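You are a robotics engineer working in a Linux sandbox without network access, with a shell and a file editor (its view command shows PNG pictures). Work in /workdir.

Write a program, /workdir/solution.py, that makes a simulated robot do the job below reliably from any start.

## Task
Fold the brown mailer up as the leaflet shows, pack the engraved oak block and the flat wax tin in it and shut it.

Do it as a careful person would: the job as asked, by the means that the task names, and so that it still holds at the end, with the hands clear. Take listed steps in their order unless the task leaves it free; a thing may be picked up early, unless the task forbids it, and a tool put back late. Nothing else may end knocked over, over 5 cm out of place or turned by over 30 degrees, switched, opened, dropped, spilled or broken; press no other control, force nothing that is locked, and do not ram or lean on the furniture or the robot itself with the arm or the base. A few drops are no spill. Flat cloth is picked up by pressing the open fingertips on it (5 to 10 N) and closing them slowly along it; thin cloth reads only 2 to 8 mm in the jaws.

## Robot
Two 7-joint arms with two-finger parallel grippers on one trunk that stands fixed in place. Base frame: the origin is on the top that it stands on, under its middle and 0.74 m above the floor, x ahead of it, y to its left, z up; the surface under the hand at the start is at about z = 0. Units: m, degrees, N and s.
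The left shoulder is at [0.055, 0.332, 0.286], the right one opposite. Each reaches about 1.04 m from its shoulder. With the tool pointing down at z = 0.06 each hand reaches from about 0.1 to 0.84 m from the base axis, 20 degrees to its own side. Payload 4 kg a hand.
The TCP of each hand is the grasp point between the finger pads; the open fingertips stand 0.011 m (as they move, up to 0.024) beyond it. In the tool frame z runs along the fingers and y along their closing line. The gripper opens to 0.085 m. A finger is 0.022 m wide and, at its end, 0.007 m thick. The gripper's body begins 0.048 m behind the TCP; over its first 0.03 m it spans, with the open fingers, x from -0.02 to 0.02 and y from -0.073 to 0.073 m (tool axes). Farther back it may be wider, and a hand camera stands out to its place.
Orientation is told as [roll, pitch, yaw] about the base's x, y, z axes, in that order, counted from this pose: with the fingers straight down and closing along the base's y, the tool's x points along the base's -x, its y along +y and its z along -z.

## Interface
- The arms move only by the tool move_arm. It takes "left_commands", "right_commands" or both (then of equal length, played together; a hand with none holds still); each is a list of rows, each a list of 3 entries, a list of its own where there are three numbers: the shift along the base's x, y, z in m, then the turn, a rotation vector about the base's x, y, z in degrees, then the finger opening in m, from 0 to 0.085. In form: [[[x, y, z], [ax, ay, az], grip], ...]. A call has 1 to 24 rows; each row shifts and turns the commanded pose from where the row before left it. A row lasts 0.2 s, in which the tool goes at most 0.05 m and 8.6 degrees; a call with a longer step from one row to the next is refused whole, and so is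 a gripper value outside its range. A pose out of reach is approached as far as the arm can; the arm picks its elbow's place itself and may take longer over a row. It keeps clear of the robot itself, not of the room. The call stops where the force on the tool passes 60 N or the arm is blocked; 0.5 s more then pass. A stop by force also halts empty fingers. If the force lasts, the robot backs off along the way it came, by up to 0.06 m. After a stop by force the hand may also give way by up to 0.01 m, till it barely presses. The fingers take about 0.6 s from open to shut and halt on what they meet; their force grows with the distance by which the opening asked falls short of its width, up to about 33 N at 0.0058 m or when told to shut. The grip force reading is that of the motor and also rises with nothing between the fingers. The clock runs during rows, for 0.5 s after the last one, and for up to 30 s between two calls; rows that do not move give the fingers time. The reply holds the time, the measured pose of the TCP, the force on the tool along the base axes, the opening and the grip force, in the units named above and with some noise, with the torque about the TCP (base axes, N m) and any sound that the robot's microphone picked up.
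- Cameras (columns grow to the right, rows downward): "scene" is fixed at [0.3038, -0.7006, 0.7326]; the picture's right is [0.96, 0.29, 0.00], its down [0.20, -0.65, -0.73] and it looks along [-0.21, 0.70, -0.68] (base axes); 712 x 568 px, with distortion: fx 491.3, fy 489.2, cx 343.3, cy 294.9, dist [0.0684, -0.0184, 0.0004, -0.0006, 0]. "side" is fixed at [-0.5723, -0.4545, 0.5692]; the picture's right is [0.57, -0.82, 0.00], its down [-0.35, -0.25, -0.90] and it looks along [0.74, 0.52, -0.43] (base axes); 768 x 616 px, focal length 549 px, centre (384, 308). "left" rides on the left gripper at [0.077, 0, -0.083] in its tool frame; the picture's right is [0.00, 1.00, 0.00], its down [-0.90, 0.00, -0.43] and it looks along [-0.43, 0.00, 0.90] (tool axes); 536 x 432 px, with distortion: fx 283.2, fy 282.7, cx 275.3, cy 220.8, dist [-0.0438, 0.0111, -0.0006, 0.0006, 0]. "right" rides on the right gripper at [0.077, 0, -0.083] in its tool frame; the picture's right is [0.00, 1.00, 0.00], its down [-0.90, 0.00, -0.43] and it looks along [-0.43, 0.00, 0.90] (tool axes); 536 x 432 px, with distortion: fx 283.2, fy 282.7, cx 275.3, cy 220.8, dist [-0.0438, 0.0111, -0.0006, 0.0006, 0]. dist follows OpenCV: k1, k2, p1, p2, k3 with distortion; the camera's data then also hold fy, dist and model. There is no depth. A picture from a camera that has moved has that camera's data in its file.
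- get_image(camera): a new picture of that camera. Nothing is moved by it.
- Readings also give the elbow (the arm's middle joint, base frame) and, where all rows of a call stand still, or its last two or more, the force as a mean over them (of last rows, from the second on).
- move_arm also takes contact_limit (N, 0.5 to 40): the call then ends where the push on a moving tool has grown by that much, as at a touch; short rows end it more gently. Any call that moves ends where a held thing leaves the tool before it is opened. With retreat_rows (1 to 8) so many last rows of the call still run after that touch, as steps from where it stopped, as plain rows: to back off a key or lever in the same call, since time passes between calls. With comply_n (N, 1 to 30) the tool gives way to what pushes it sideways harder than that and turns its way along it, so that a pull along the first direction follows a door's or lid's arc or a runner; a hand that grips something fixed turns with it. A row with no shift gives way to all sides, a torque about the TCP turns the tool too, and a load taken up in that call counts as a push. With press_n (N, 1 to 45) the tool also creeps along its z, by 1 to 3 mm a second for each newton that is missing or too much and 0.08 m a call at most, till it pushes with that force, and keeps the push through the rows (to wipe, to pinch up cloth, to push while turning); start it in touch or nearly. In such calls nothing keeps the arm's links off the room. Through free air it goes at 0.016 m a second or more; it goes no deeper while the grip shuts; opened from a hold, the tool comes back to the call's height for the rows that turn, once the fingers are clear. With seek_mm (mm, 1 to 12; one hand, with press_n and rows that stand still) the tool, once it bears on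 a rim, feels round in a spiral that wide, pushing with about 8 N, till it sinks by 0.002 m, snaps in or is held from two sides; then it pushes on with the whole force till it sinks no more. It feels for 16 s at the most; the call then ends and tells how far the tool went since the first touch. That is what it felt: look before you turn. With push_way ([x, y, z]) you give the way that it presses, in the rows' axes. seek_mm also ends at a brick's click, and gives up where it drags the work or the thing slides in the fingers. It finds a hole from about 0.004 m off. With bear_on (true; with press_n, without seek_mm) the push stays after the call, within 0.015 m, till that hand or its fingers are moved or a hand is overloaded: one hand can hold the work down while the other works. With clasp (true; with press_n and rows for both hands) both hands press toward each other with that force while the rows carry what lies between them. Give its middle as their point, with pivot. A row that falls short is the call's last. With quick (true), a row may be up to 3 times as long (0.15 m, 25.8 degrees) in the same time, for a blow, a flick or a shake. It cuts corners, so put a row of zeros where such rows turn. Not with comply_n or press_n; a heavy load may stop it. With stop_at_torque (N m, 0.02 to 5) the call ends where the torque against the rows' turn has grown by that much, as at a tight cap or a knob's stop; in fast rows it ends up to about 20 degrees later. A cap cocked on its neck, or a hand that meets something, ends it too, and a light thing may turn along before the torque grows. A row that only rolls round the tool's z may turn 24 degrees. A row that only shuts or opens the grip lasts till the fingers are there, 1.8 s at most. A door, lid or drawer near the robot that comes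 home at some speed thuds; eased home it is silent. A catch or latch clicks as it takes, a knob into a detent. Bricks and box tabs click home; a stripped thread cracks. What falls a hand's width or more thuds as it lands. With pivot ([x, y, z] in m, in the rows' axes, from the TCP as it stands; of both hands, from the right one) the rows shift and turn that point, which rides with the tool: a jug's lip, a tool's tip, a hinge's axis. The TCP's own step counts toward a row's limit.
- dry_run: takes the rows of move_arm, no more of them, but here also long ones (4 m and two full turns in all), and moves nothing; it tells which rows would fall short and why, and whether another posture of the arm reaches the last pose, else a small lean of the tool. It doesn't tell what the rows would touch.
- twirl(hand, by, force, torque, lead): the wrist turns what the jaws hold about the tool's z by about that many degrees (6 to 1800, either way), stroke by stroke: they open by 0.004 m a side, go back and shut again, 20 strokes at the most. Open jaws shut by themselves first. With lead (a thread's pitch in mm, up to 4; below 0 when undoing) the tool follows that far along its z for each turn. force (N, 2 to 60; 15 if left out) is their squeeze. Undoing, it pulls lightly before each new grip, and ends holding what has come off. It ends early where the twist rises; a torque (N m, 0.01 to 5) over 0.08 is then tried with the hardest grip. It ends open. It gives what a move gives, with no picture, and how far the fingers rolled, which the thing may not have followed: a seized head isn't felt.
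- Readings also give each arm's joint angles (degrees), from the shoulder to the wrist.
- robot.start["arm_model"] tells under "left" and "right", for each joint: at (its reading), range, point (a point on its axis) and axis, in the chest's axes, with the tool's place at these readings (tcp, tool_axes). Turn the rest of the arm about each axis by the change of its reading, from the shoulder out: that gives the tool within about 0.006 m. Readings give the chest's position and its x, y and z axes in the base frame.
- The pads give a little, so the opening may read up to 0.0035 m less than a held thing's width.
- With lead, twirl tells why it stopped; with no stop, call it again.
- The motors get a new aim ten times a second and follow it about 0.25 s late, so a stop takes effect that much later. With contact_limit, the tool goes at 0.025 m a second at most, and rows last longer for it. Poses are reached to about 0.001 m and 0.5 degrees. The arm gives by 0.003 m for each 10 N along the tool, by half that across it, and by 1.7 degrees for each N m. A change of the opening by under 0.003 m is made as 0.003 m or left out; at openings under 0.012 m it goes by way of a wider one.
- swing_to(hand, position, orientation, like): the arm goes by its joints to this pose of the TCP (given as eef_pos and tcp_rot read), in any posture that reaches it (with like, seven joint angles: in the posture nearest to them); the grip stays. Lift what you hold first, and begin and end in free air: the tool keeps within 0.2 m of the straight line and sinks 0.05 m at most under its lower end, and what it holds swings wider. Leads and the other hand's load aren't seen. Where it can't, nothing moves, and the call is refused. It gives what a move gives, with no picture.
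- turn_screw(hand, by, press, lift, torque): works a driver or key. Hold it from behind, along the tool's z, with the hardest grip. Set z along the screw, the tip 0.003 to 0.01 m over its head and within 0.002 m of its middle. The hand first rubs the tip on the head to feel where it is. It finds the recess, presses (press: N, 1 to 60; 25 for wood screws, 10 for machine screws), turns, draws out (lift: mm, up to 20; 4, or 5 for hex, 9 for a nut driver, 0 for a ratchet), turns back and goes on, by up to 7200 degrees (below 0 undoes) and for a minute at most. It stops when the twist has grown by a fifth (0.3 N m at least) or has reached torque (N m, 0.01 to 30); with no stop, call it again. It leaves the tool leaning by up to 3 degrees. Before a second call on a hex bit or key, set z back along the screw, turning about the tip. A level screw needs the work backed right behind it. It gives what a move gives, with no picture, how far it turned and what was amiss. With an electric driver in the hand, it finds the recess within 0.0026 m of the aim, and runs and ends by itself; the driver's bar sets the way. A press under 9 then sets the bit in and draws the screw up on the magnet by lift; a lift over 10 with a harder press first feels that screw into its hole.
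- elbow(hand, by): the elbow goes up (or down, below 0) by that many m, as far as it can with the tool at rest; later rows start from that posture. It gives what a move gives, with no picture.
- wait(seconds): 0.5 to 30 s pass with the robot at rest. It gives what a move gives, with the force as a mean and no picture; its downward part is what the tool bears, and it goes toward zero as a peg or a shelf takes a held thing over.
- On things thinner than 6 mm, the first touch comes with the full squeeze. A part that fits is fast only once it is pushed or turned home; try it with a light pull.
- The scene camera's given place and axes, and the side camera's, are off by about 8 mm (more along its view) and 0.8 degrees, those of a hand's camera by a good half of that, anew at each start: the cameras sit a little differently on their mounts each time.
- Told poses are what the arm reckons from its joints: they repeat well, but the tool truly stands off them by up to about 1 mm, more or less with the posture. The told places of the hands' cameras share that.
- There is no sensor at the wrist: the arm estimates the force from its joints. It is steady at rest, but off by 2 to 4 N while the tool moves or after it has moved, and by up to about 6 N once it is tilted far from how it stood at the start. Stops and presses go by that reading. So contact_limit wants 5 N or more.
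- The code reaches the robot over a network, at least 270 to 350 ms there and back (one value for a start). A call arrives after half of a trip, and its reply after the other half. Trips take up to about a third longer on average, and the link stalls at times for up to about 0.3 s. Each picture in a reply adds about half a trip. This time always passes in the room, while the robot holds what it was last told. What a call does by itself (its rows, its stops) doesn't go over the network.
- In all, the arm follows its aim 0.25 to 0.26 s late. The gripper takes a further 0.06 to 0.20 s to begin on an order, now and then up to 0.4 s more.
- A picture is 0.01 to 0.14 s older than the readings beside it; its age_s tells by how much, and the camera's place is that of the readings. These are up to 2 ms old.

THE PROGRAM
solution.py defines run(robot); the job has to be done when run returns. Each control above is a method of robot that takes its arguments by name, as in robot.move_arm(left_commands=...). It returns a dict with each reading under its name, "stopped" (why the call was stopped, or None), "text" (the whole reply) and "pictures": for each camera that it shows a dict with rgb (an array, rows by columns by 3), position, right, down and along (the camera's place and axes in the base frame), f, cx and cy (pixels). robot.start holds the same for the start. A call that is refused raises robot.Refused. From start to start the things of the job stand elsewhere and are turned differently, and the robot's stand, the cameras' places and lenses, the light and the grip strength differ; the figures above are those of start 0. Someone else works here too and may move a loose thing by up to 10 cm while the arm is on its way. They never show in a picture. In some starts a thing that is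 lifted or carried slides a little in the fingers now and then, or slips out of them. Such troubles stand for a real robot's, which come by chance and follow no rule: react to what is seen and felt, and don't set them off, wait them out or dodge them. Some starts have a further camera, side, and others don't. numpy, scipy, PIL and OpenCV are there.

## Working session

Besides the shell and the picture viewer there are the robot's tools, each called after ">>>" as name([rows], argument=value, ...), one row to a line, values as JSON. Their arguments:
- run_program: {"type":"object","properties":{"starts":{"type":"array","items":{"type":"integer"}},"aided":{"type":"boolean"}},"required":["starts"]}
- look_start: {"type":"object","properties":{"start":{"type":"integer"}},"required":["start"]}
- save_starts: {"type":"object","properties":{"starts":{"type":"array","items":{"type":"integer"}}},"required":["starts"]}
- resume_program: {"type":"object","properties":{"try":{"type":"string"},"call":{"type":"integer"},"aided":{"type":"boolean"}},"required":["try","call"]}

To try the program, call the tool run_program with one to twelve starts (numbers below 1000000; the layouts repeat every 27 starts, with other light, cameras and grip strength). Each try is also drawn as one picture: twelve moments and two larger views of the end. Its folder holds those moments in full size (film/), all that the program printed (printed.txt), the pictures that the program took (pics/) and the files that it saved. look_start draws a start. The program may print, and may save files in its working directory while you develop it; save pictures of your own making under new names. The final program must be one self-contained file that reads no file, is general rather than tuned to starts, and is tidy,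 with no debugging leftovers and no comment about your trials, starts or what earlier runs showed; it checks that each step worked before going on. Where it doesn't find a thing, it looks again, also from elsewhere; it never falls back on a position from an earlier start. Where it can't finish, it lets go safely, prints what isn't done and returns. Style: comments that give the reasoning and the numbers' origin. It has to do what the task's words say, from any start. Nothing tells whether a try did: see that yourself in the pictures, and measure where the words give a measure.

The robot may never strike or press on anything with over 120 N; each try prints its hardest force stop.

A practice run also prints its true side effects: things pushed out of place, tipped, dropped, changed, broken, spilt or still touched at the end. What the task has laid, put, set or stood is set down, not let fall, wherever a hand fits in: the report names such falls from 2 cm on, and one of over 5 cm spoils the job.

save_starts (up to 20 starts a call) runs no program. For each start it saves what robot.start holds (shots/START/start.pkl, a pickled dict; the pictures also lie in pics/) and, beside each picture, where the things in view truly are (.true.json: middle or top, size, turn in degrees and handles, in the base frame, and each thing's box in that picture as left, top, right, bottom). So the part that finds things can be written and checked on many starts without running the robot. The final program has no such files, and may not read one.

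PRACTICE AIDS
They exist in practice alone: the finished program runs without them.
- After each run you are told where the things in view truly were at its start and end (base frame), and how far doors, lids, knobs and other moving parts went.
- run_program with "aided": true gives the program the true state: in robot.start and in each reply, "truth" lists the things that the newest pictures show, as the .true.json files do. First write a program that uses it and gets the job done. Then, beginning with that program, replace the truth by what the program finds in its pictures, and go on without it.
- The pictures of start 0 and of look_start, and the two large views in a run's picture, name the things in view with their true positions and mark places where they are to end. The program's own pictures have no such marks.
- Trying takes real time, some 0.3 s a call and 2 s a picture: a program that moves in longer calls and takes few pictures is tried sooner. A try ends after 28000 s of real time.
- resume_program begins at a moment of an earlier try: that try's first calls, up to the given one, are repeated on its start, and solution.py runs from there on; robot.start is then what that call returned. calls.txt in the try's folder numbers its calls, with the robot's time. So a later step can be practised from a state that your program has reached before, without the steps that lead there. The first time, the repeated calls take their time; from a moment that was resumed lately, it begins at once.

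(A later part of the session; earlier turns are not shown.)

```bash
            places += clear_way(self.box, BACK_STAND) + straight_way(BACK_STAND, MIDDLE_STAND)
        if not self.angles and abs(self.box.yaw) < 90:
            places += straight_way(self.box, FRONT_STAND)
        return grown(np.any([footprint(mailer_shape(place, {})) for place in places], axis=0), 32 / CELL)

    def obstacles(self, name):
        """For each hand, what it has to keep off while it moves this item."""
        raised = edge_points([part for panel, part in zip(PANELS, self.shape())
                              if panel.endswith(('lid', 'tuck', 'wing'))])[::3]
        balls = [TRUNK, np.c_[raised, np.zeros(len(raised))][raised[:, 2] > 30]]
        balls += [beads(place((-25 * (other == 'block'), 0, 0)), place((25 * (other == 'block'), 0, 0)), 28)
                  for other, place in self.items.items() if other != name and place]
        return {hand: np.vstack(balls + [self.arms.balls(OTHER[hand])]) for hand in SIDE}

    def park(self, name):
        """Sets an item down on bare table off the bench, where a hand can take it from straight above."""
        place = self.place_of(name)
        taken = self.bench() | footprint([part for other, at in self.items.items() if other != name and at
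                                          for part in item_shape(other, at)])
        free = (self.bare | grown(footprint(item_shape(name, place)), 6)) & ~taken
        room = cv2.distanceTransform(np.uint8(ndimage.binary_closing(free, iterations=2)), cv2.DIST_L2, 5) * CELL
        spots = PLAN_CORNER + 5 * CELL * np.argwhere(room[::5, ::5] > np.linalg.norm(ITEM_SLABS[name].corners[0]) + 14)
        spots = [spot for spot in spots if -60 < spot[0] < 380
                 and any(feasible(hand, pose(*spot, 3, 0, 0, 0), 85) and feasible(hand, pose(*spot, 3, 0, 0, 90 * side), 85)
                         for hand, side in SIDE.items())]
        spots.sort(key=lambda spot: np.linalg.norm(spot - place.p[:2]))
        goals = [(spot, range(0, 360, 45)) for spot in spots[:150]]
        set_down = self.transfer(name, goals, (0, 10, -10, 20, -20, 30, -30, 40, -40), into=None)
        if not set_down:
            raise Trouble(f'found no place for the {name} that a hand can take it to')
        self.items[name] = set_down

    def transfer(self, name, goals, leans, into):
        """Picks an item up and sets it down at one of the goals. Returns its new place, or None if
        no hand can do that."""
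        arms, place = self.arms, self.place_of(name)
        self.rest()
        plan = plan_transfer(name, place, goals, leans, self.obstacles(name), into)
        if not plan:
            return None
        hand, grasp, keys, end = plan
        goal = end @ grasp.inverse() @ place
        arms.travel(hand, grasp.backed(ITEM_HOVER), 85)
        seen = self.items[name] = self.eyes.find_item(name, [self.eyes.view(hand)], self.shape())
        if seen:
            seen = flat(*seen.p[:2], place.yaw + (name == 'block') * wrap(2 * (seen.yaw - place.yaw)) / 2)
        if not seen or apart(seen, place) > 25:
            raise Trouble(f'the {name} is no longer where it was')
        grasp = seen @ place.inverse() @ grasp
        arms.move(hand, grasp.backed(45))
        if not arms.move(hand, grasp, contact_limit=10):
            raise Trouble(f'the fingers met something on their way down to the {name}')
        arms.grip(hand, 0)
        self.items[name] = None

        def check_grasp():
            if abs(arms.width(hand) - ITEM_WIDTH[name]) > 6:
                raise Trouble(f'the {name} is not in the fingers')

        def set_down(tip):
            arms.move(hand, tip.at_height(arms.at[hand].p[2]))
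            arms.move(hand, tip.shifted(0, 0, -4), step=5, contact_limit=8)
            check_grasp()
            return arms.at[hand].p[2] < tip.p[2] + 12

        def release():
            arms.grip(hand, ITEM_WIDTH[name] + 7)
            arms.move(hand, arms.at[hand].backed(ITEM_HOVER))

        check_grasp()
        arms.move(hand, *keys)
        check_grasp()
        if into:
            self.look(OTHER[hand])
            end = self.box @ into.inverse() @ end
        if (into and apart(self.box, into) > 30) or not set_down(end):
            arms.move(hand, *keys[::-1])
            set_down(grasp)
            release()
            self.items[name] = seen
            raise Trouble(f'the {name} did not go into its place')
        release()
        self.rest()
        return goal

    def clear_bench(self):
        for name in self.items:
            if (footprint(item_shape(name, self.place_of(name))) & self.bench()).any():
                self.park(name)

    def pack(self, name):
        self.bring(BOX_STAND)
        self.let_go()
        (u, v), cameras = BERTHS[name]
        for _ in range(2):
            goals = [(self.box((u, v, 0))[:2], [self.box.yaw + camera for camera in cameras])]
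            if self.transfer(name, goals, (0, 6, -6), into=self.box):
                del self.items[name]
                return
            self.park(name)   # it lies where it can only be taken at a slant
        raise Trouble(f'no hand can take the {name} into the mailer')

    # ------------------------------------------------------------ the folds

    def raise_front(self):
        self.clear_bench()
        self.rest()
        if not plan_front(self.box) and not self.angles and abs(self.box.yaw) < 90:
            self.draw_blank()
        plan = plan_front(self.box)
        if not plan:
            raise Trouble('the hands cannot get at the front wall')
        holder, press, lifter, keys = plan
        self.hold_down(holder, press)
        outside = keys[0].shifted(-15, 0, 0)
        self.approach(lifter, outside.shifted(0, 0, 130))
        self.work(lifter, [(outside.shifted(0, 0, 130), 0), outside.at_height(12)])
        self.work(lifter, [outside], step=5)
        self.work(lifter, keys, step=7)
        self.arms.wait(3)
        away = Frame(keys[-1].R, (-100, keys[-1].p[1], 54))
        self.work(lifter, [away, away.at_height(130)])
        self.rest(lifter)
        self.work(holder, [press.shifted(0, 0, 100)])
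        self.rest()
        self.angles['front'], self.loose = 76, ['front']
        self.measure(self.look(), [{'front': angle} for angle in range(0, 100, 5)])
        if self.angles['front'] < 60:
            raise Trouble('the front wall did not stay up')

    def lift_lid(self):
        """Stands the lid up far enough for a hand to get behind the back wall.

        The finger takes the tuck's edge up by friction, as at the front wall. Once that has left
        the edge a little off the table, the finger can go deeper and sweep it over."""
        outside = lid_edge(0, 258, 0)
        self.approach('left', outside.at_height(130))
        self.work('left', [(outside.at_height(130), 0), outside.at_height(10)])
        # Where the lid hangs over the table's edge it droops, and the finger has to go lower.
        self.arms.lower('left', 24)
        under = 2.5 - self.arms.at['left'].p[2]
        self.work('left', [lid_edge(0, 256, under), lid_edge(0, 244, under)], step=5)
        self.work('left', [lid_edge(angle, radius, under + 0.5 * (angle > 2)) for angle, radius in (
            (1, 244), (2, 244), (5, 244), (10, 243.3), (15, 242.3), (20, 240.7), (24, 239.3), (28, 238))], step=12)
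        self.arms.wait(2)
        self.work('left', [lid_edge(*key) for key in ((20, 245, 3), (12, 252, 3), (6, 262, 3), (0, 262, 0))], step=20)
        sweep = [lid_edge(angle, 246 - 0.12 * angle, 22, max(0, angle - 60) / 2) for angle in (6, *range(10, 101, 10))]
        self.work('left', sweep, step=22)
        self.arms.wait(3)
        self.work('left', sweep[9:4:-1] + [pose(300, BACK_LINE, 150)], step=30)
        self.rest('left')
        self.measure([self.eyes.view('left')], [{'back': lift * 0.55, 'lid': lift * 0.45} for lift in range(0, 80, 5)])
        if self.angles['back'] + self.angles['lid'] < 35:
            raise Trouble('the lid did not come up')

    def raise_back(self):
        self.clear_bench()
        self.bring(BACK_STAND)
        press = pose(-25, BACK_LINE, CARD, -13, 0, 180)
        self.hold_down('right', press)
        self.loose = ['front']
        if self.angles.get('back', 0) + self.angles.get('lid', 0) < 35:
            self.lift_lid()
        # The leaning hand drives in under the lid and folds the wall over. Further than this, the
        # flat side walls would lever the ears far backward.
        inward = [pose(u, BACK_LINE, z, lean, 0, 0) for u, z, lean in (
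            (285, 150, 0), (275, 60, 10), (235, 20, 22), (200, 12, 26), (180, 12, 31), (150, 26, 35), (120, 36, 35))]
        arc = [behind('back', angle, (HALF_DEPTH + 52, BACK_LINE), aim(np.interp(angle, (105, 165), (35, 28)), 0, 0))
               for angle in range(55, 166, 10)]
        self.arms.travel('left', self.box @ inward[0], 0)
        self.work('left', inward[1:4], step=25)
        self.work('left', inward[4:] + arc, step=10)
        self.arms.wait(5)
        self.work('left', arc[-2:2:-1] + [pose(u, BACK_LINE, z, lean, 0, 0) for u, z, lean in (
            (120, 45, 33), (170, 45, 30), (235, 35, 20), (280, 45, 5), (285, 150, 0))], step=20)
        self.rest('left')
        self.work('right', [press.shifted(0, 0, 110)])
        self.rest()
        self.angles.update({'back': 80, 'lid': -30, 'left back ear': -20, 'right back ear': -20})
        self.loose = ['front', 'back', 'lid']
        self.measure(self.look(), [{'back': back, 'lid': lift - back}
                                   for back in range(0, 100, 8) for lift in range(24, 80, 6)])
        if self.angles['back'] < 62:
            raise Trouble('the back wall did not stay up')

    def side_look(self, hand):
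        """Looks at one side from over its middle. The holder's pose on the mailer follows from it."""
        views = self.approach(hand, pose(0, 130, 170, 0, 0, 90), SIDE[hand])
        self.grip = self.box.inverse() @ self.arms.at[self.holder]
        return views

    def hold_for(self, hand, x, y):
        """The other hand takes the front wall, well away from the side where this one is to work."""
        side = SIDE[hand]
        self.hold_at(OTHER[hand], pinch_at(-45, -90).on_side(side), side_stand(side, x, y))

    def fold_ears(self, hand):
        arms, side = self.arms, SIDE[hand]
        self.hold_for(hand, 205, 54)
        self.side_look(hand)
        arms.grip(hand, 0)
        arms.swing(hand, self.box @ FRONT_EAR[0].at_height(90).on_side(side))
        self.work(hand, FRONT_EAR, side, step=15)
        arms.wait(4)
        self.work(hand, FRONT_EAR[-2:3:-1] + [pose(-15, 135, 32, 0, 0, 30), pose(-10, 140, 100, 0, 0, 30)], side, step=20)
        for part, step in ((BACK_EAR[:4], 25), (BACK_EAR[4:], 15)):
            stands = [side_stand(side, *at) for at, _ in part]
            arms.play({hand: [eased(hand, stand @ key.on_side(side)) for stand, (_, key) in zip(stands, part)],
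                       self.holder: [stand @ self.grip for stand in stands]}, step)
            self.box = stands[-1]
        arms.wait(4)
        self.work(hand, [BACK_EAR[-2][1], BACK_EAR[-3][1], pose(10, 140, 40, 10, 15, 60), pose(0, 150, 130, 10, 10, 60)],
                  side, step=20)
        self.check_pinch()
        ears = (f'{hand} front ear', f'{hand} back ear')
        self.angles.update(dict.fromkeys(ears, 85))
        views = self.side_look(hand)
        for ear in ears:
            self.measure(views, [{ear: angle} for angle in (-20, 0, 30, 85)])
        if min(self.angles[ear] for ear in ears) < 85:
            raise Trouble('an ear did not stay in')

    def roll_wall(self, hand):
        arms, side = self.arms, SIDE[hand]
        self.hold_for(hand, 232, 66)
        self.side_look(hand)
        arms.clicks = 0
        # The holder tips the mailer up, so that the fingers get under the side panel.
        arms.grip(hand, 0)
        outside = pose(-8, 280, 12, 20, 32, 80)
        arms.swing(hand, self.box @ outside.at_height(110).on_side(side))
        self.work(hand, [outside], side)
        held = arms.at[self.holder]
        arms.move(self.holder, held.shifted(6, 0, 38), step=10)
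        self.work(hand, [outside.shifted(0, -10, -3), outside.shifted(0, -37, -3)], side, step=10)
        arms.play({self.holder: [held], hand: placed(self.box, SIDE_WALL[:1], side)}, step=10)
        self.work(hand, SIDE_WALL[1:], side, step=13)
        # The outer pad stays on the outer wall while the inner one draws the inner wall to it.
        for opening in (30, 24, 18, 0):
            self.work(hand, [(pose(0, 106 - max(opening, 10) / 2, 9, 0, 0, 0), opening)], side)
        arms.grip(hand, 40)
        self.work(hand, [pose(0, 101, 90, 0, 0, 0)], side)
        # A push on top, 4 mm past the touch, sends the two tabs into their slots.
        arms.grip(hand, 0)
        self.work(hand, [pose(0, 98, 76, 0, 0, 0)], side)
        self.work(hand, [pose(0, 98, 66, 0, 0, 0)], side, step=3)
        arms.wait(2)
        self.work(hand, [pose(0, 98, 130, 0, 0, 0)], side)
        if not arms.clicks:
            raise Trouble('its tabs did not click home')
        self.angles.update({f'{hand} outer': 90, f'{hand} top': 82, f'{hand} inner': 98, f'{hand} front ear': 90,
                            f'{hand} back ear': 90, 'front': 90, 'back': 88})
        self.loose = ['lid']

    def hold_by_the_right(self):
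        """A shallow pinch, over what is packed, leaning out of the other hand's way."""
        self.hold_at('right', pinch_at(-55, 90, z=35, lean_v=-10), TUCK_STAND)

    def stand_lid(self, radius):
        """Pushes the lid 14 degrees past upright, from behind its far end; it springs back to upright."""
        def key(elevation):
            return pose(HALF_DEPTH + radius * cosd(elevation) + 12, 30, WALL + radius * sind(elevation) - 19)

        self.rest('left')
        self.look('left')
        start = min(80, 90 + self.angles['lid'] - 6)
        behind_lid = key(start).shifted(8, 0, 0)
        self.arms.travel('left', self.box @ behind_lid.at_height(280), 0)
        self.work('left', [behind_lid] + [key(e) for e in np.linspace(start, 104, 8)], step=15)
        self.arms.wait(3)
        self.work('left', [key(86), key(86).shifted(10, 0, 60)], step=30)
        self.rest('left')
        self.angles['lid'] = 0
        self.measure(self.look('left'), [{'lid': angle} for angle in range(-50, 20, 3)])
        if self.angles['lid'] < -15:
            raise Trouble('the lid did not stay upright')

    def open_lid_upright(self):
        self.hold_by_the_right()
        self.stand_lid(LID + 63)

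    def crease_wings(self):
        """Both at once, so that their pulls cancel and the box needs no holder."""
        if self.holder:
            self.carry(BOX_STAND)
        self.let_go()
        self.bring(BOX_STAND)
        self.rest()
        self.look()
        lid = self.angles['lid']
        for hand, side in SIDE.items():
            self.arms.travel(hand, self.box @ wing_grip(lid, 0).backed(125).on_side(side), 70)
        if not self.both([wing_grip(lid, 0)], contact_limit=8):
            raise Trouble('the fingers met something on their way over the wings')
        self.both([(wing_grip(lid, 0), 0)])
        if not all(1.2 < self.arms.width(hand) < 2 * CARD for hand in SIDE):
            raise Trouble('a wing is not between the fingers')
        self.both([wing_grip(lid * (1 - wing / 105), wing) for wing in range(15, 106, 15)])
        self.arms.wait(3)
        self.both([wing_grip(0, wing) for wing in (90, 75, 62)])
        self.both([(wing_grip(0, 62), 30)])
        self.both([wing_grip(0, 62).backed(125)])
        self.rest()
        wings = ('left wing', 'right wing')
        self.angles.update({'lid': 0, **dict.fromkeys(wings, 60)})
        views = self.look()
        for wing in wings:
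            self.measure(views, [{wing: angle} for angle in range(0, 90, 10)])
        if min(self.angles[wing] for wing in wings) < 40:
            raise Trouble('a wing did not keep its crease')

    def crease_tuck(self):
        """The lid is drawn back as the tuck is rolled forward, so that the hand stays nearly upright."""
        self.hold_by_the_right()
        self.rest('left')
        self.look('left', expect=20)
        grip = tuck_grip(self.angles['lid'], 0)
        self.arms.travel('left', self.box @ grip.backed(75), 50)
        if not self.work('left', [grip], contact_limit=8):
            raise Trouble('the fingers met something on their way over the tuck')
        self.arms.grip('left', 0)
        if not 1.2 < self.arms.width('left') < 2 * CARD:
            raise Trouble('the tuck is not between the fingers')
        self.work('left', [tuck_grip(*key) for key in ((-20, 20), (-40, 40), (-58, 58), (-62, 75), (-62, 92), (-62, 108))],
                  step=15)
        self.arms.wait(3)
        self.work('left', [tuck_grip(-50, 86), tuck_grip(-36, 63)])
        self.arms.grip('left', 40)
        self.work('left', [tuck_grip(-36, 63).backed(55)])
        self.rest('left')
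        self.angles.update(lid=-25, tuck=55)
        self.measure(self.look('left'), [{'tuck': angle} for angle in range(0, 90, 5)])
        if self.angles['tuck'] < 35:
            raise Trouble('the tuck did not keep its crease')

    def stand_lid_again(self):
        self.hold_by_the_right()
        self.stand_lid(LID)
        self.carry(BOX_STAND)
        self.let_go()

    def lower_lid(self):
        """Each hand holds a wing square to the lid and brings it down inside the side wall. There
        the wings' friction keeps the lid about half shut, if it is let back slowly."""
        self.rest()
        self.look()
        start, opening = corner_hold(-3, 60, 8, 26, 84)
        for hand, side in SIDE.items():
            self.arms.travel(hand, self.box @ start.shifted(8, 55, 55).on_side(side), 85)
        self.look(expect=20)
        self.both([(start.shifted(*by), opening) for by in ((8, 55, 55), (4, 28, 10), (2, 4, 0))], step=15)
        self.both([corner_hold(*key) for key in (
            (0, 80, 8, 26, 84), (0, 99, 8, 26, 84), (10, 99, 8, 25, 84), (20, 99, 8, 24, 84), (30, 99, 10, 23, 85),
            (40, 99, 12, 22, 86), (50, 99, 14, 22, 87), (65, 97, 17, 22, 91))], step=8)
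        self.arms.wait(3)
        self.both([corner_hold(65, 84, 17, 22, 91)], step=8)
        self.both([corner_hold(lid, 84, 15, 22, 91) for lid in range(58, 29, -7)], step=3)
        last = corner_hold(30, 84, 15, 22, 91)[0]
        self.both([last.shifted(15, 60, 15), last.shifted(15, 80, 60)], step=20)
        self.rest()
        self.box = self.box @ flat(-9, 0)   # the push on the lid slides the box
        self.angles.update({'lid': 44, 'left wing': 88, 'right wing': 88})
        self.measure(self.look(), [{'lid': angle} for angle in range(-10, 70, 3)])
        if self.angles['lid'] < 33:
            raise Trouble('the wings did not stay inside the walls')

    def tuck_in(self):
        """One hand backs the box. The other bends the tuck under and leads it behind the front wall."""
        self.approach('left', pose(100, 20, 140, 12, 0, 0))
        self.work('left', [(pose(85, 20, 45, 15, 0, 0), 80), pose(69, 20, 40, 15, 0, 0)], step=15)
        keys = [nose_hold(*key) for key in (
            (45, 70, 48, 92, 4), (46, 80, 48, 92, 4), (47, 92, 48, 90, 4), (48, 105, 47, 84, 3), (49, 118, 46, 80),
            (58, 118, 40, 78), (64, 114, 34, 78), (70, 108, 26, 80), (75, 104, 17, 84))]
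        self.arms.travel('right', self.box @ keys[0][0].shifted(0, 0, 50), keys[0][1])
        self.work('right', keys, step=10)
        last, opening = keys[-1]
        self.work('right', [(last.shifted(*(-8 * last.R[:, 1])), opening + 16)])
        self.work('right', [last.shifted(-12, 0, 30)], step=5)
        over = pose(-30, 0, 150, -10, 0, 90)
        self.work('right', [over])
        self.arms.grip('right', 0)
        self.work('right', [over.at_height(69)], step=12)
        self.arms.wait(4)
        self.work('right', [over])
        self.work('left', [pose(95, 20, 150, 15, 0, 0)])
        self.rest()
        self.angles.update(lid=90, tuck=90)
        self.measure(self.look(), [{'lid': lid, 'tuck': tuck} for lid in range(90, 29, -5) for tuck in (90, 50)])
        if self.angles['lid'] < 85 or self.angles['tuck'] < 90:
            raise Trouble('the lid did not stay shut')

    # ------------------------------------------------------------ the whole

    def back_off(self):
        """Opens the fingers, draws them back the way they point, and lifts the hands clear."""
        self.holder = None
        for hand in SIDE:
            if self.arms.at[hand].p[2] < LANE - 40:
                if 1.2 < self.arms.width(hand) < 20:
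                    self.arms.grip(hand, 35)
                self.arms.move(hand, self.arms.at[hand].backed(90), step=20)
        self.rest()

    def steps(self):
        return [('find the mailer, the block and the tin', self.find_things),
                ('raise the front wall', self.raise_front),
                ('raise the back wall', self.raise_back),
                ('fold in the left ears', lambda: self.fold_ears('left')),
                ('fold in the right ears', lambda: self.fold_ears('right')),
                ('roll the right wall over', lambda: self.roll_wall('right')),
                ('roll the left wall over', lambda: self.roll_wall('left')),
                ('pack the block', lambda: self.pack('block')),
                ('pack the tin', lambda: self.pack('tin')),
                ('stand the lid upright', self.open_lid_upright),
                ('crease the wings', self.crease_wings),
                ('crease the tuck', self.crease_tuck),
                ('stand the lid upright again', self.stand_lid_again),
                ('lower the lid with its wings inside', self.lower_lid),
                ('tuck the lid in', self.tuck_in)]

    def attempt(self, what, step):
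        """Tries a step up to four times, with a fresh look after each trouble."""
        for again in range(4):
            try:
                if again and self.box:
                    self.look()
                step()
                return True
            except Trouble as trouble:
                print(f'Trying to {what}: {trouble}.')
            try:
                self.back_off()
            except Trouble as trouble:
                print(f'Backing off: {trouble}.')
        return False


def run(robot):
    job = Job(robot)
    steps = job.steps()
    for index, (what, step) in enumerate(steps):
        if not job.attempt(what, step):
            print('Not done: ' + '; '.join(what for what, _ in steps[index:]) + '.')
            return
    print('The mailer is folded, packed and shut.')
E
cat > sim.py <<'E'
"""offline: kinematic fake with perfect perception"""
import sys,time,pickle; sys.path.insert(0,'/workdir')
from lay import layout
for f in('a_geo','b_arms','c_eyes','d_plan','e_job','dbg'): exec(open(f'/workdir/final/{f}.py').read())
class Fake:
    class Refused(Exception): pass
    def __init__(s,n):
        s.start=dict(pickle.load(open(f'/workdir/shots/{n}/start.pkl','rb'))); s.start['text']=''; s.r=dict(s.start); s.job=None; s.bad={}; s.t=0; s.leaf=None; s.step=''
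    def pose(s,h): return Frame(Rotation.from_euler('xyz',s.r[h+'_tcp_rot'],degrees=True).as_matrix()@DOWN,vec(*s.r[h+'_eef_pos'])*1000)
    def put(s,h,T):
        s.r[h+'_tcp_rot']=Rotation.from_matrix(T.R@DOWN).as_euler('xyz',degrees=True); s.r[h+'_eef_pos']=T.p/1000
        tip=T.backed(-TIP); s.r[h+'_elbow']=arm_balls(h,tip)[-1,:3]/1000
        g=s.g.get(h,85); B=arm_balls(h,tip,g); o=OTHER[h]; span=np.linalg.norm(from_shoulder(h,tip))
        m={'near':span-250,'far':715-span,'trunk':gap(B,TRUNK),'other':gap(B,arm_balls(o,s.pose(o).backed(-TIP),s.g.get(o,85)))-5,'wall':505-(B[:,0]+B[:,3]).max()}
        for i,x in enumerate(vec(175,126,175,175,175,117,175)-abs(posture(h,tip))): m['j%d'%(i+1)]=x
        if s.leaf:
            q=s.leaf.inverse()(B[:,:3]); k=(abs(q[:,0])<210+B[:,3]*.7)&(q[:,2]<265+B[:,3])
            if k.any(): m['leaf']=((-96+.5*q[k,2]-q[k,1])*.894-B[k,3]).min()
        for k,x in m.items():
            key=(s.step,h[0],k)
            if x<0 and x<s.bad.get(key,(0,))[0]: s.bad[key]=(round(x),np.round(tip.p))
    g={}
    def done(s,txt=''): s.r['stopped']=txt or None; s.r['text']=''; return dict(s.r)
    def move_arm(s,contact_limit=None,**kw):
        n=len(next(iter(kw.values()))); s.t+=.2*n+.9
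        for i in range(n):
            for k,rows in kw.items():
                h=k[:-9]; d,rv,g=rows[i]; assert np.linalg.norm(d)<=.05 and np.linalg.norm(rv)<=8.6,(d,rv)
                T=s.pose(h); s.g={**s.g,h:g*1000}; T=Frame(turn(rv)@T.R,T.p+vec(*d)*1000); s.put(h,T)
                s.r[h+'_grip_width']=g or (s.w/1000)
                if contact_limit in(7,) and T.backed(-TIP).p[2]<2: return s.done(f'stopped in row {i+1}')
        return s.done()
    w=3
    def swing_to(s,hand,position,orientation,like):
        s.t+=2.6; s.put(hand,Frame(Rotation.from_euler('xyz',orientation,degrees=True).as_matrix()@DOWN,vec(*position)*1000)); return s.done()
    def wait(s,seconds): s.t+=seconds+.4; s.done(); s.r['text']='heard: click'; return dict(s.r)
def sim(n,verbose=False,jit=0):
    th=layout(n); M=Truth(None).take(list(th.values())); rb=Fake(n); job=Job(rb); rng=np.random.default_rng(jit)
    at=lambda x:flat(x['centre'][0]*1000,x['centre'][1]*1000,x['yaw'])
    if jit: M=flat(*(M.p[:2]+rng.uniform(-40,40,2)),M.yaw+rng.uniform(-10,10))
    if 'mailer leaflet' in th: rb.leaf=at(th['mailer leaflet'])
    log=[]; truth={'block':at(th['engraved oak block']),'tin':at(th['flat wax tin'])}
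    def find():
        job.box=M; job.items=dict(truth)
        X,Y=np.meshgrid(*(PLAN_CORNER[i]+CELL*np.arange(PLAN_SIZE[i]) for i in(0,1)),indexing='ij')
        if abs(M.yaw)<90: job.bare=(X>-40)&(X<480)&(abs(Y-M.p[1]+(190 if M.p[1]<0 else 0)*1)<680)&~((X>320)&(Y<M.p[1]-160))
        else: job.bare=(X>-10)&(X<300)&(abs(Y-M.p[1]-60)<650)
        job.bare&=(np.hypot(X,Y)>60)&(np.hypot(X-60,abs(Y)-330)>60); job.rest()
    job.find_things=find; job.eyes.view=lambda h:None; job.eyes.follow_mailer=lambda v,p,a,l:(p,a)
    job.eyes.find_item=lambda name,v,m:job.items[name] or truth[name]
    def measure(v,o):
        if len(o)==16 and 'back' in o[0]: job.angles.update(o[10])
    job.measure=measure
    tr=job.transfer
    def transfer(name,goals,leans,into):
        rb.w=ITEM_WIDTH[name]; t=time.time(); r=tr(name,goals,leans,into); rb.w=3; log.append(f"{name}>{'box' if into and r else r and np.round(r.p[:2])}"); return r
    job.transfer=transfer
    for nm in('draw_blank','pinch'):
        def w(*a,f=getattr(job,nm),nm=nm):
            if nm!='pinch' or job.holder!=a[0]: log.append('cage' if not a else f'p{a[0][0]}{a[1].p[1]:.0f}')
            return f(*a)
        setattr(job,nm,w)
    t=time.time()
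    for what,step in job.steps():
        rb.step=what[:22]
        try: step()
        except Trouble as e: log.append(f'!!{what}: {e}'); break
    print(n,fm(M),' '.join(log),round(rb.t),f'cpu{time.time()-t:.0f}')
    return rb.bad
if __name__=='__main__':
    from multiprocessing import Pool
    S=list(map(int,sys.argv[1:])) or range(27); allb={}
    with Pool(6) as p:
        for n,b in zip(S,p.map(sim,S)):
            for k,v in b.items(): allb.setdefault(k,[]).append((v[0],n,v[1]))
    for k,v in allb.items(): v.sort(key=lambda x:x[0]); print(k,v[0],len(v))
E
nproc; time python3 sim.py
```

```text
2
2 (187.8,133.3,7.0) tin>[ 280. -460.] pr25 pr25 pr-45 pl45 pr-45 pr25 block>box tin>box pr-55 pr-55 755 cpu19
3 (196.0,-142.0,-161.0) block>[ 200. -540.] tin>[240. 520.] pr25 pr25 pr-45 pl45 pr-45 pr25 block>box tin>box pr-55 pr-55 790 cpu28
18 (213.2,86.2,-8.0) block>[360. 460.] tin>[ 280. -460.] pr25 pr25 pr-45 pl45 pr-45 pr25 block>box tin>box pr-55 pr-55 782 cpu22
19 (200.1,126.4,25.0) block>[260. 500.] tin>[ 280. -460.] pr25 pr25 pr-45 pl45 pr-45 pr25 block>box tin>box pr-55 pr-55 776 cpu22
0 (201.3,154.9,-9.0) tin>[ 280. -460.] pr25 pr25 pr-45 pl45 pr-45 pr25 block>box tin>box pr-55 pr-55 756 cpu21
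1 (136.4,45.9,3.0) block>[360. 460.] tin>[ 280. -460.] cage pr25 pr25 pr-45 pl45 pr-45 pr25 block>box tin>box pr-55 pr-55 814 cpu20
14 (142.3,146.2,163.0) block>[200. 540.] pr25 pr25 pr25 pr-45 pl45 pr-45 pr25 block>box tin>box pr-55 pr-55 792 cpu26
15 (207.2,-83.4,-168.0) tin>[240. 520.] pr25 pr25 pr-45 pl45 pr-45 pr25 block>box tin>box pr-55 pr-55 767 cpu30
10 (204.5,-94.0,153.0) block>[ 200. -540.] tin>[240. 520.] pr25 pr25 pr-45 pl45 pr-45 pr25 block>box tin>box pr-55 pr-55 793 cpu32
11 (144.7,-118.9,-15.0) block>[ 240. -520.] pl-75 pr50 pr25 pr-45 pl45 pr-45 pr25 block>box tin>None tin>[  20. -580.] tin>box pr-55 pr-55 805 cpu20
20 (110.2,161.0,-1.0) tin>[ 280. -460.] cage pr25 pr25 pr-45 pl45 pr-45 pr25 block>box tin>box pr-55 pr-55 788 cpu20
21 (120.0,-135.0,177.0) block>[ 220. -540.] tin>[240. 520.] pl0 pr25 pr25 pr-45 pl45 pr-45 pr25 block>box tin>box pr-55 pr-55 812 cpu26
6 (115.9,157.1,0.0) tin>[ 280. -460.] pr-25 pr25 pr-45 pl45 pr-45 pr25 block>box tin>box pr-55 pr-55 757 cpu18
7 (126.4,-115.1,3.0) block>[ 220. -540.] pl-50 pr-75 pr50 pr25 pr-45 pl45 pr-45 pr25 block>box tin>None tin>[ 260. -500.] tin>box pr-55 pr-55 829 cpu19
12 (194.6,127.0,-23.0) block>[280. 480.] tin>[ 280. -460.] pr25 pr25 pr-45 pl45 pr-45 pr25 block>box tin>box pr-55 pr-55 780 cpu24
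13 (171.0,139.4,-167.0) block>[200. 540.] pr25 pr25 pr-45 pl45 pr-45 pr25 block>box tin>box pr-55 pr-55 769 cpu28
26 (191.0,86.0,-16.0) tin>[ 280. -460.] pr25 pr25 pr-45 pl45 pr-45 pr25 block>box tin>box pr-55 pr-55 758 cpu14
('raise the front wall', 'r', 'leaf') (-97, 7, array([ 393., -388.,   35.])) 11
('raise the back wall', 'l', 'wall') (-4, 0, array([350., 255.,  20.])) 27
('pack the tin', 'r', 'leaf') (-59, 7, array([ 260., -500.,    1.])) 6
('crease the tuck', 'l', 'other') (-7, 0, array([359.,  85., 144.])) 27
('find the mailer, the b', 'l', 'wall') (-70, 12, array([515., 558., 310.])) 5
('raise the front wall', 'l', 'wall') (-87, 24, array([331., 500.,  87.])) 8
('raise the back wall', 'r', 'other') (-44, 4, array([283., 175., 310.])) 1
('raise the front wall', 'r', 'wall') (-44, 9, array([ 335., -460.,   97.])) 5
('pack the block', 'r', 'leaf') (-17, 7, array([ 291., -387.,   35.])) 2
('find the mailer, the b', 'r', 'wall') (-7, 18, array([452., -85., 310.])) 1
('fold in the right ears', 'r', 'leaf') (-4, 20, array([ 288., -147.,   18.])) 1
('raise the front wall', 'r', 'j7') (-4, 21, array([  76., -108.,  310.])) 1
real	1m50.651s
user	3m7.775s
sys	0m0.950s
```

```bash
cd /workdir && ls -la . final && wc -l final/*.py && cat mk2.sh && cat final/a_geo.py
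```

```text
.:
total 216
drwxr-xr-x 10 agent agent  4096 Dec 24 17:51 .
drwxr-xr-x 22 root  root   4096 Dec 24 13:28 ..
-rw-r--r--  1 agent agent  1074 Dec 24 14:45 chain.py
-rw-r--r--  1 agent agent  1845 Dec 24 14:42 e1.py
-rw-r--r--  1 agent agent   575 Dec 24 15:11 e2.py
-rw-r--r--  1 agent agent  1540 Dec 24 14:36 e3.py
-rw-r--r--  1 agent agent   871 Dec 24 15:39 e4.py
-rw-r--r--  1 agent agent   623 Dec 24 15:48 e5.py
-rw-r--r--  1 agent agent  1144 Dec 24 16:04 e6.py
-rw-r--r--  1 agent agent  1021 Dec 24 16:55 e7.py
drwxr-xr-x  2 agent agent  4096 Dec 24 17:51 final
drwxr-xr-x  2 agent agent  4096 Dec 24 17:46 final_v0
-rw-r--r--  1 agent agent   950 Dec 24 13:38 geo.py
-rw-r--r--  1 agent agent   933 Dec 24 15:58 lay.py
-rw-r--r--  1 agent agent  1794 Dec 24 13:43 lib0.py
-rw-r--r--  1 agent agent  3228 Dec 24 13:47 lib1.py
-rw-r--r--  1 agent agent   824 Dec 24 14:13 mast.py
-rwxr-xr-x  1 agent agent   148 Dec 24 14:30 mk.sh
-rwxr-xr-x  1 agent agent   111 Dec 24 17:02 mk2.sh
-rw-r--r--  1 agent agent  8311 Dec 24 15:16 model.py
-rw-r--r--  1 agent agent   792 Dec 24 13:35 mont.py
drwxr-xr-x  2 agent agent  4096 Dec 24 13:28 pics
-rw-r--r--  1 agent agent   519 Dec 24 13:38 rect.py
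drwxr-xr-x 63 agent agent  4096 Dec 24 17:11 runs
drwxr-xr-x 29 agent agent  4096 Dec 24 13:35 shots
-rw-r--r--  1 agent agent  4702 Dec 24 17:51 sim.py
-rw-r--r--  1 agent agent 13560 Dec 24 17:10 solution.py
drwxr-xr-x  2 agent agent  4096 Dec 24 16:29 src
drwxr-xr-x  3 agent agent  4096 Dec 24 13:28 start0
-rw-r--r--  1 agent agent   507 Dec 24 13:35 summ.py
-rw-r--r--  1 agent agent  1113 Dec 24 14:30 t1.py
-rw-r--r--  1 agent agent  2017 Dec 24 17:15 t10.py
-rw-r--r--  1 agent agent  1382 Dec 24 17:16 t11.py
-rw-r--r--  1 agent agent   659 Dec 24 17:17 t12.py
-rw-r--r--  1 agent agent   369 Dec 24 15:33 t2.py
-rw-r--r--  1 agent agent   768 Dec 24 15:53 t3.py
-rw-r--r--  1 agent agent   810 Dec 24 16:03 t4.py
-rw-r--r--  1 agent agent  1652 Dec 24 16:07 t5.py
-rw-r--r--  1 agent agent  1251 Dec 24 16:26 t6.py
-rw-r--r--  1 agent agent  1747 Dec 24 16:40 t7.py
-rw-r--r--  1 agent agent   757 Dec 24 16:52 t8.py
-rw-r--r--  1 agent agent   941 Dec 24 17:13 t9.py
-rw-r--r--  1 agent agent   731 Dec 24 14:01 top.py
drwxr-xr-x  2 agent agent  4096 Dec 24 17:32 v
-rw-r--r--  1 agent agent   905 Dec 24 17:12 vt.py
-rw-r--r--  1 agent agent   937 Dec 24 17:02 x1.py
-rw-r--r--  1 agent agent   616 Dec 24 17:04 x2.py
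-rw-r--r--  1 agent agent   372 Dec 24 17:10 x3.py

final:
total 96
drwxr-xr-x  2 agent agent  4096 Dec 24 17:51 .
drwxr-xr-x 10 agent agent  4096 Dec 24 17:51 ..
-rw-r--r--  1 agent agent  5875 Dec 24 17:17 a_geo.py
-rw-r--r--  1 agent agent 10196 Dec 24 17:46 b_arms.py
-rw-r--r--  1 agent agent 13558 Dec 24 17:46 c_eyes.py
-rw-r--r--  1 agent agent 12532 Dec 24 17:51 d_plan.py
-rw-r--r--  1 agent agent  1512 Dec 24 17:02 dbg.py
-rw-r--r--  1 agent agent 31240 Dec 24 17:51 e_job.py
  170 final/a_geo.py
  208 final/b_arms.py
  273 final/c_eyes.py
  230 final/d_plan.py
   25 final/dbg.py
  633 final/e_job.py
 1539 total
#!/bin/bash
cd /workdir; cat "$@" > solution.py; python3 -c "import ast;ast.parse(open('solution.py').read())"
"""Folds a die-cut mailer, packs an oak block and a wax tin in it and shuts it.

Lengths are in mm and angles in degrees. A hand's pose is that of the tip of its shut fingers.
Poses on the mailer are given in its own frame: the origin under the middle of its base, u from
the front wall toward the lid, v to the left, z up.

Creased card springs back to about 0.56 of the angle at which it was held, so every flap is folded
well past its place and held there for some seconds. The blank weighs next to nothing, so one hand
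holds it while the other folds.
"""
import itertools
import re

import cv2
import numpy as np
from scipy import ndimage, optimize
from scipy.spatial.transform import Rotation


class Trouble(Exception):
    """A step did not go as planned."""


# ---------------------------------------------------------------- geometry

def sind(angle):
    return np.sin(np.radians(angle))


def cosd(angle):
    return np.cos(np.radians(angle))


def vec(*parts):
    return np.array(parts, float)


def unit(v):
    return np.asarray(v, float) / np.linalg.norm(v)


def bearing(v):
    return np.degrees(np.arctan2(v[1], v[0]))


def wrap(angle):
    return (angle + 180) % 360 - 180


def turn(rotvec):
    return Rotation.from_rotvec(np.array(rotvec, float), degrees=True).as_matrix()


def turn_of(matrix):
    return Rotation.from_matrix(matrix).as_rotvec(degrees=True)


def axes(z, x):
    """The rotation with this z axis and its x axis as near to `x` as can be."""
    z = unit(z)
    x = unit(np.asarray(x, float) - z * np.dot(x, z))
    return np.array([x, np.cross(z, x), z]).T


class Frame:
    """A rotation R and a place p. Calling it maps points out of the frame."""

    def __init__(self, R=np.eye(3), p=(0, 0, 0)):
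        self.R, self.p = R, np.array(p, float)

    def __call__(self, points):
        return np.asarray(points, float) @ self.R.T + self.p

    def __matmul__(self, other):
        return Frame(self.R @ other.R, self(other.p))

    def inverse(self):
        return Frame(self.R.T, -self.p @ self.R)

    def shifted(self, *by):
        return Frame(self.R, self.p + by)

    def backed(self, by):
        """Drawn back along the fingers."""
        return Frame(self.R, self.p - by * self.R[:, 2])

    def at_height(self, z):
        return Frame(self.R, (*self.p[:2], z))

    def on_side(self, side):
        """A hand pose written for the left side (1), mirrored for the right (-1)."""
        mirror = np.diag([1., side, 1.])
        return Frame(mirror @ self.R @ mirror, mirror @ self.p)

    @property
    def yaw(self):
        return bearing(self.R[:, 0])


def flat(x, y, yaw=0):
    """The frame of a thing that lies on the table."""
    return Frame(turn([0, 0, yaw]), (x, y, 0))


def aim(lean_u=0, lean_v=0, camera=180):
    """Tool axes: the wrist leans toward +u and +v, the camera stands out toward that bearing."""
    z = -unit([np.tan(np.radians(lean_u)), np.tan(np.radians(lean_v)), 1])
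    x = vec(cosd(camera), sind(camera), 0)
    x[2] = -(x @ z) / z[2]
    return axes(z, x)


def pose(u, v, z, *attitude):
    return Frame(aim(*attitude), (u, v, z))


# ---------------------------------------------------------------- the things

CARD = 3.0
HALF_DEPTH = 61.4    # from the middle of the base to the front and back creases
WALL = 67.0          # height of a wall, crease to edge
LID = 119.5          # lid, from its hinge to the tuck's crease
LID_HINGE = HALF_DEPTH + WALL
TUCK_HINGE = LID_HINGE + LID
BLOCK = (100., 52., 19.)
TIN = (55., 55., 20.)


def die_cut():
    """The blank as measured in pictures of it.

    For each panel: its parent, a point on its crease, the way it runs from there, its outline."""
    panels = {
        'base': (None, None, None, [(-61.4, -103.2), (61.4, -103.2), (61.4, 103.2), (-61.4, 103.2)]),
        'front': ('base', (-61.4, 0), (-1, 0), [(-61.4, -100), (-61.4, 100), (-128.5, 100), (-128.5, 11),
                                                (-121, 8), (-117.5, 0), (-121, -8), (-128.5, -11),
                                                (-128.5, -100)]),
        'back': ('base', (61.4, 0), (1, 0), [(61.4, -100), (128.5, -100), (128.5, 100), (61.4, 100)]),
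        'lid': ('back', (128.5, 0), (1, 0), [(128.5, -92), (248, -92), (248, 92), (128.5, 92)]),
        'tuck': ('lid', (248, 0), (1, 0), [(248, -88), (291, -88), (305, -82), (311, -68), (311, 68),
                                           (305, 82), (291, 88), (248, 88)])}
    left = (('front ear', 'front', [(-65, 100), (-65, 158.5), (-111, 158.5), (-126, 132), (-127, 100)]),
            ('back ear', 'back', [(65, 100), (127, 100), (126, 132), (111, 158.5), (65, 158.5)]),
            ('outer', 'base', [(-63, 103.2), (63, 103.2), (63, 170.2), (-63, 170.2)]),
            ('top', '{} outer', [(-60, 170.2), (60, 170.2), (60, 177), (-60, 177)]),
            ('inner', '{} top', [(-59, 177), (59, 177), (56, 243.5), (-56, 243.5)]),
            ('wing', 'lid', [(131, 92), (243, 92), (223, 151), (185, 151), (171, 144), (155, 132), (141, 116),
                             (131, 96)]))
    for (hand, side), (name, parent, outline) in itertools.product(SIDE.items(), left):
        panels[f'{hand} {name}'] = (parent.format(hand), (0, side * outline[0][1]), (0, side),
                                    [(u, side * v) for u, v in outline])
    return panels


SIDE = {'left': 1, 'right': -1}
OTHER = {'left': 'right', 'right': 'left'}
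PANELS = die_cut()


def folded(angles):
    """For each panel, the frame that takes its flat coordinates to where these folds put them."""
    frames = {'base': Frame()}
    for name, (parent, crease, way, _) in PANELS.items():
        if parent:
            R = turn(vec(way[1], -way[0], 0) * angles.get(name, 0))
            crease = vec(*crease, CARD / 2)
            frames[name] = frames[parent] @ Frame(R, crease - R @ crease)
    return frames
```

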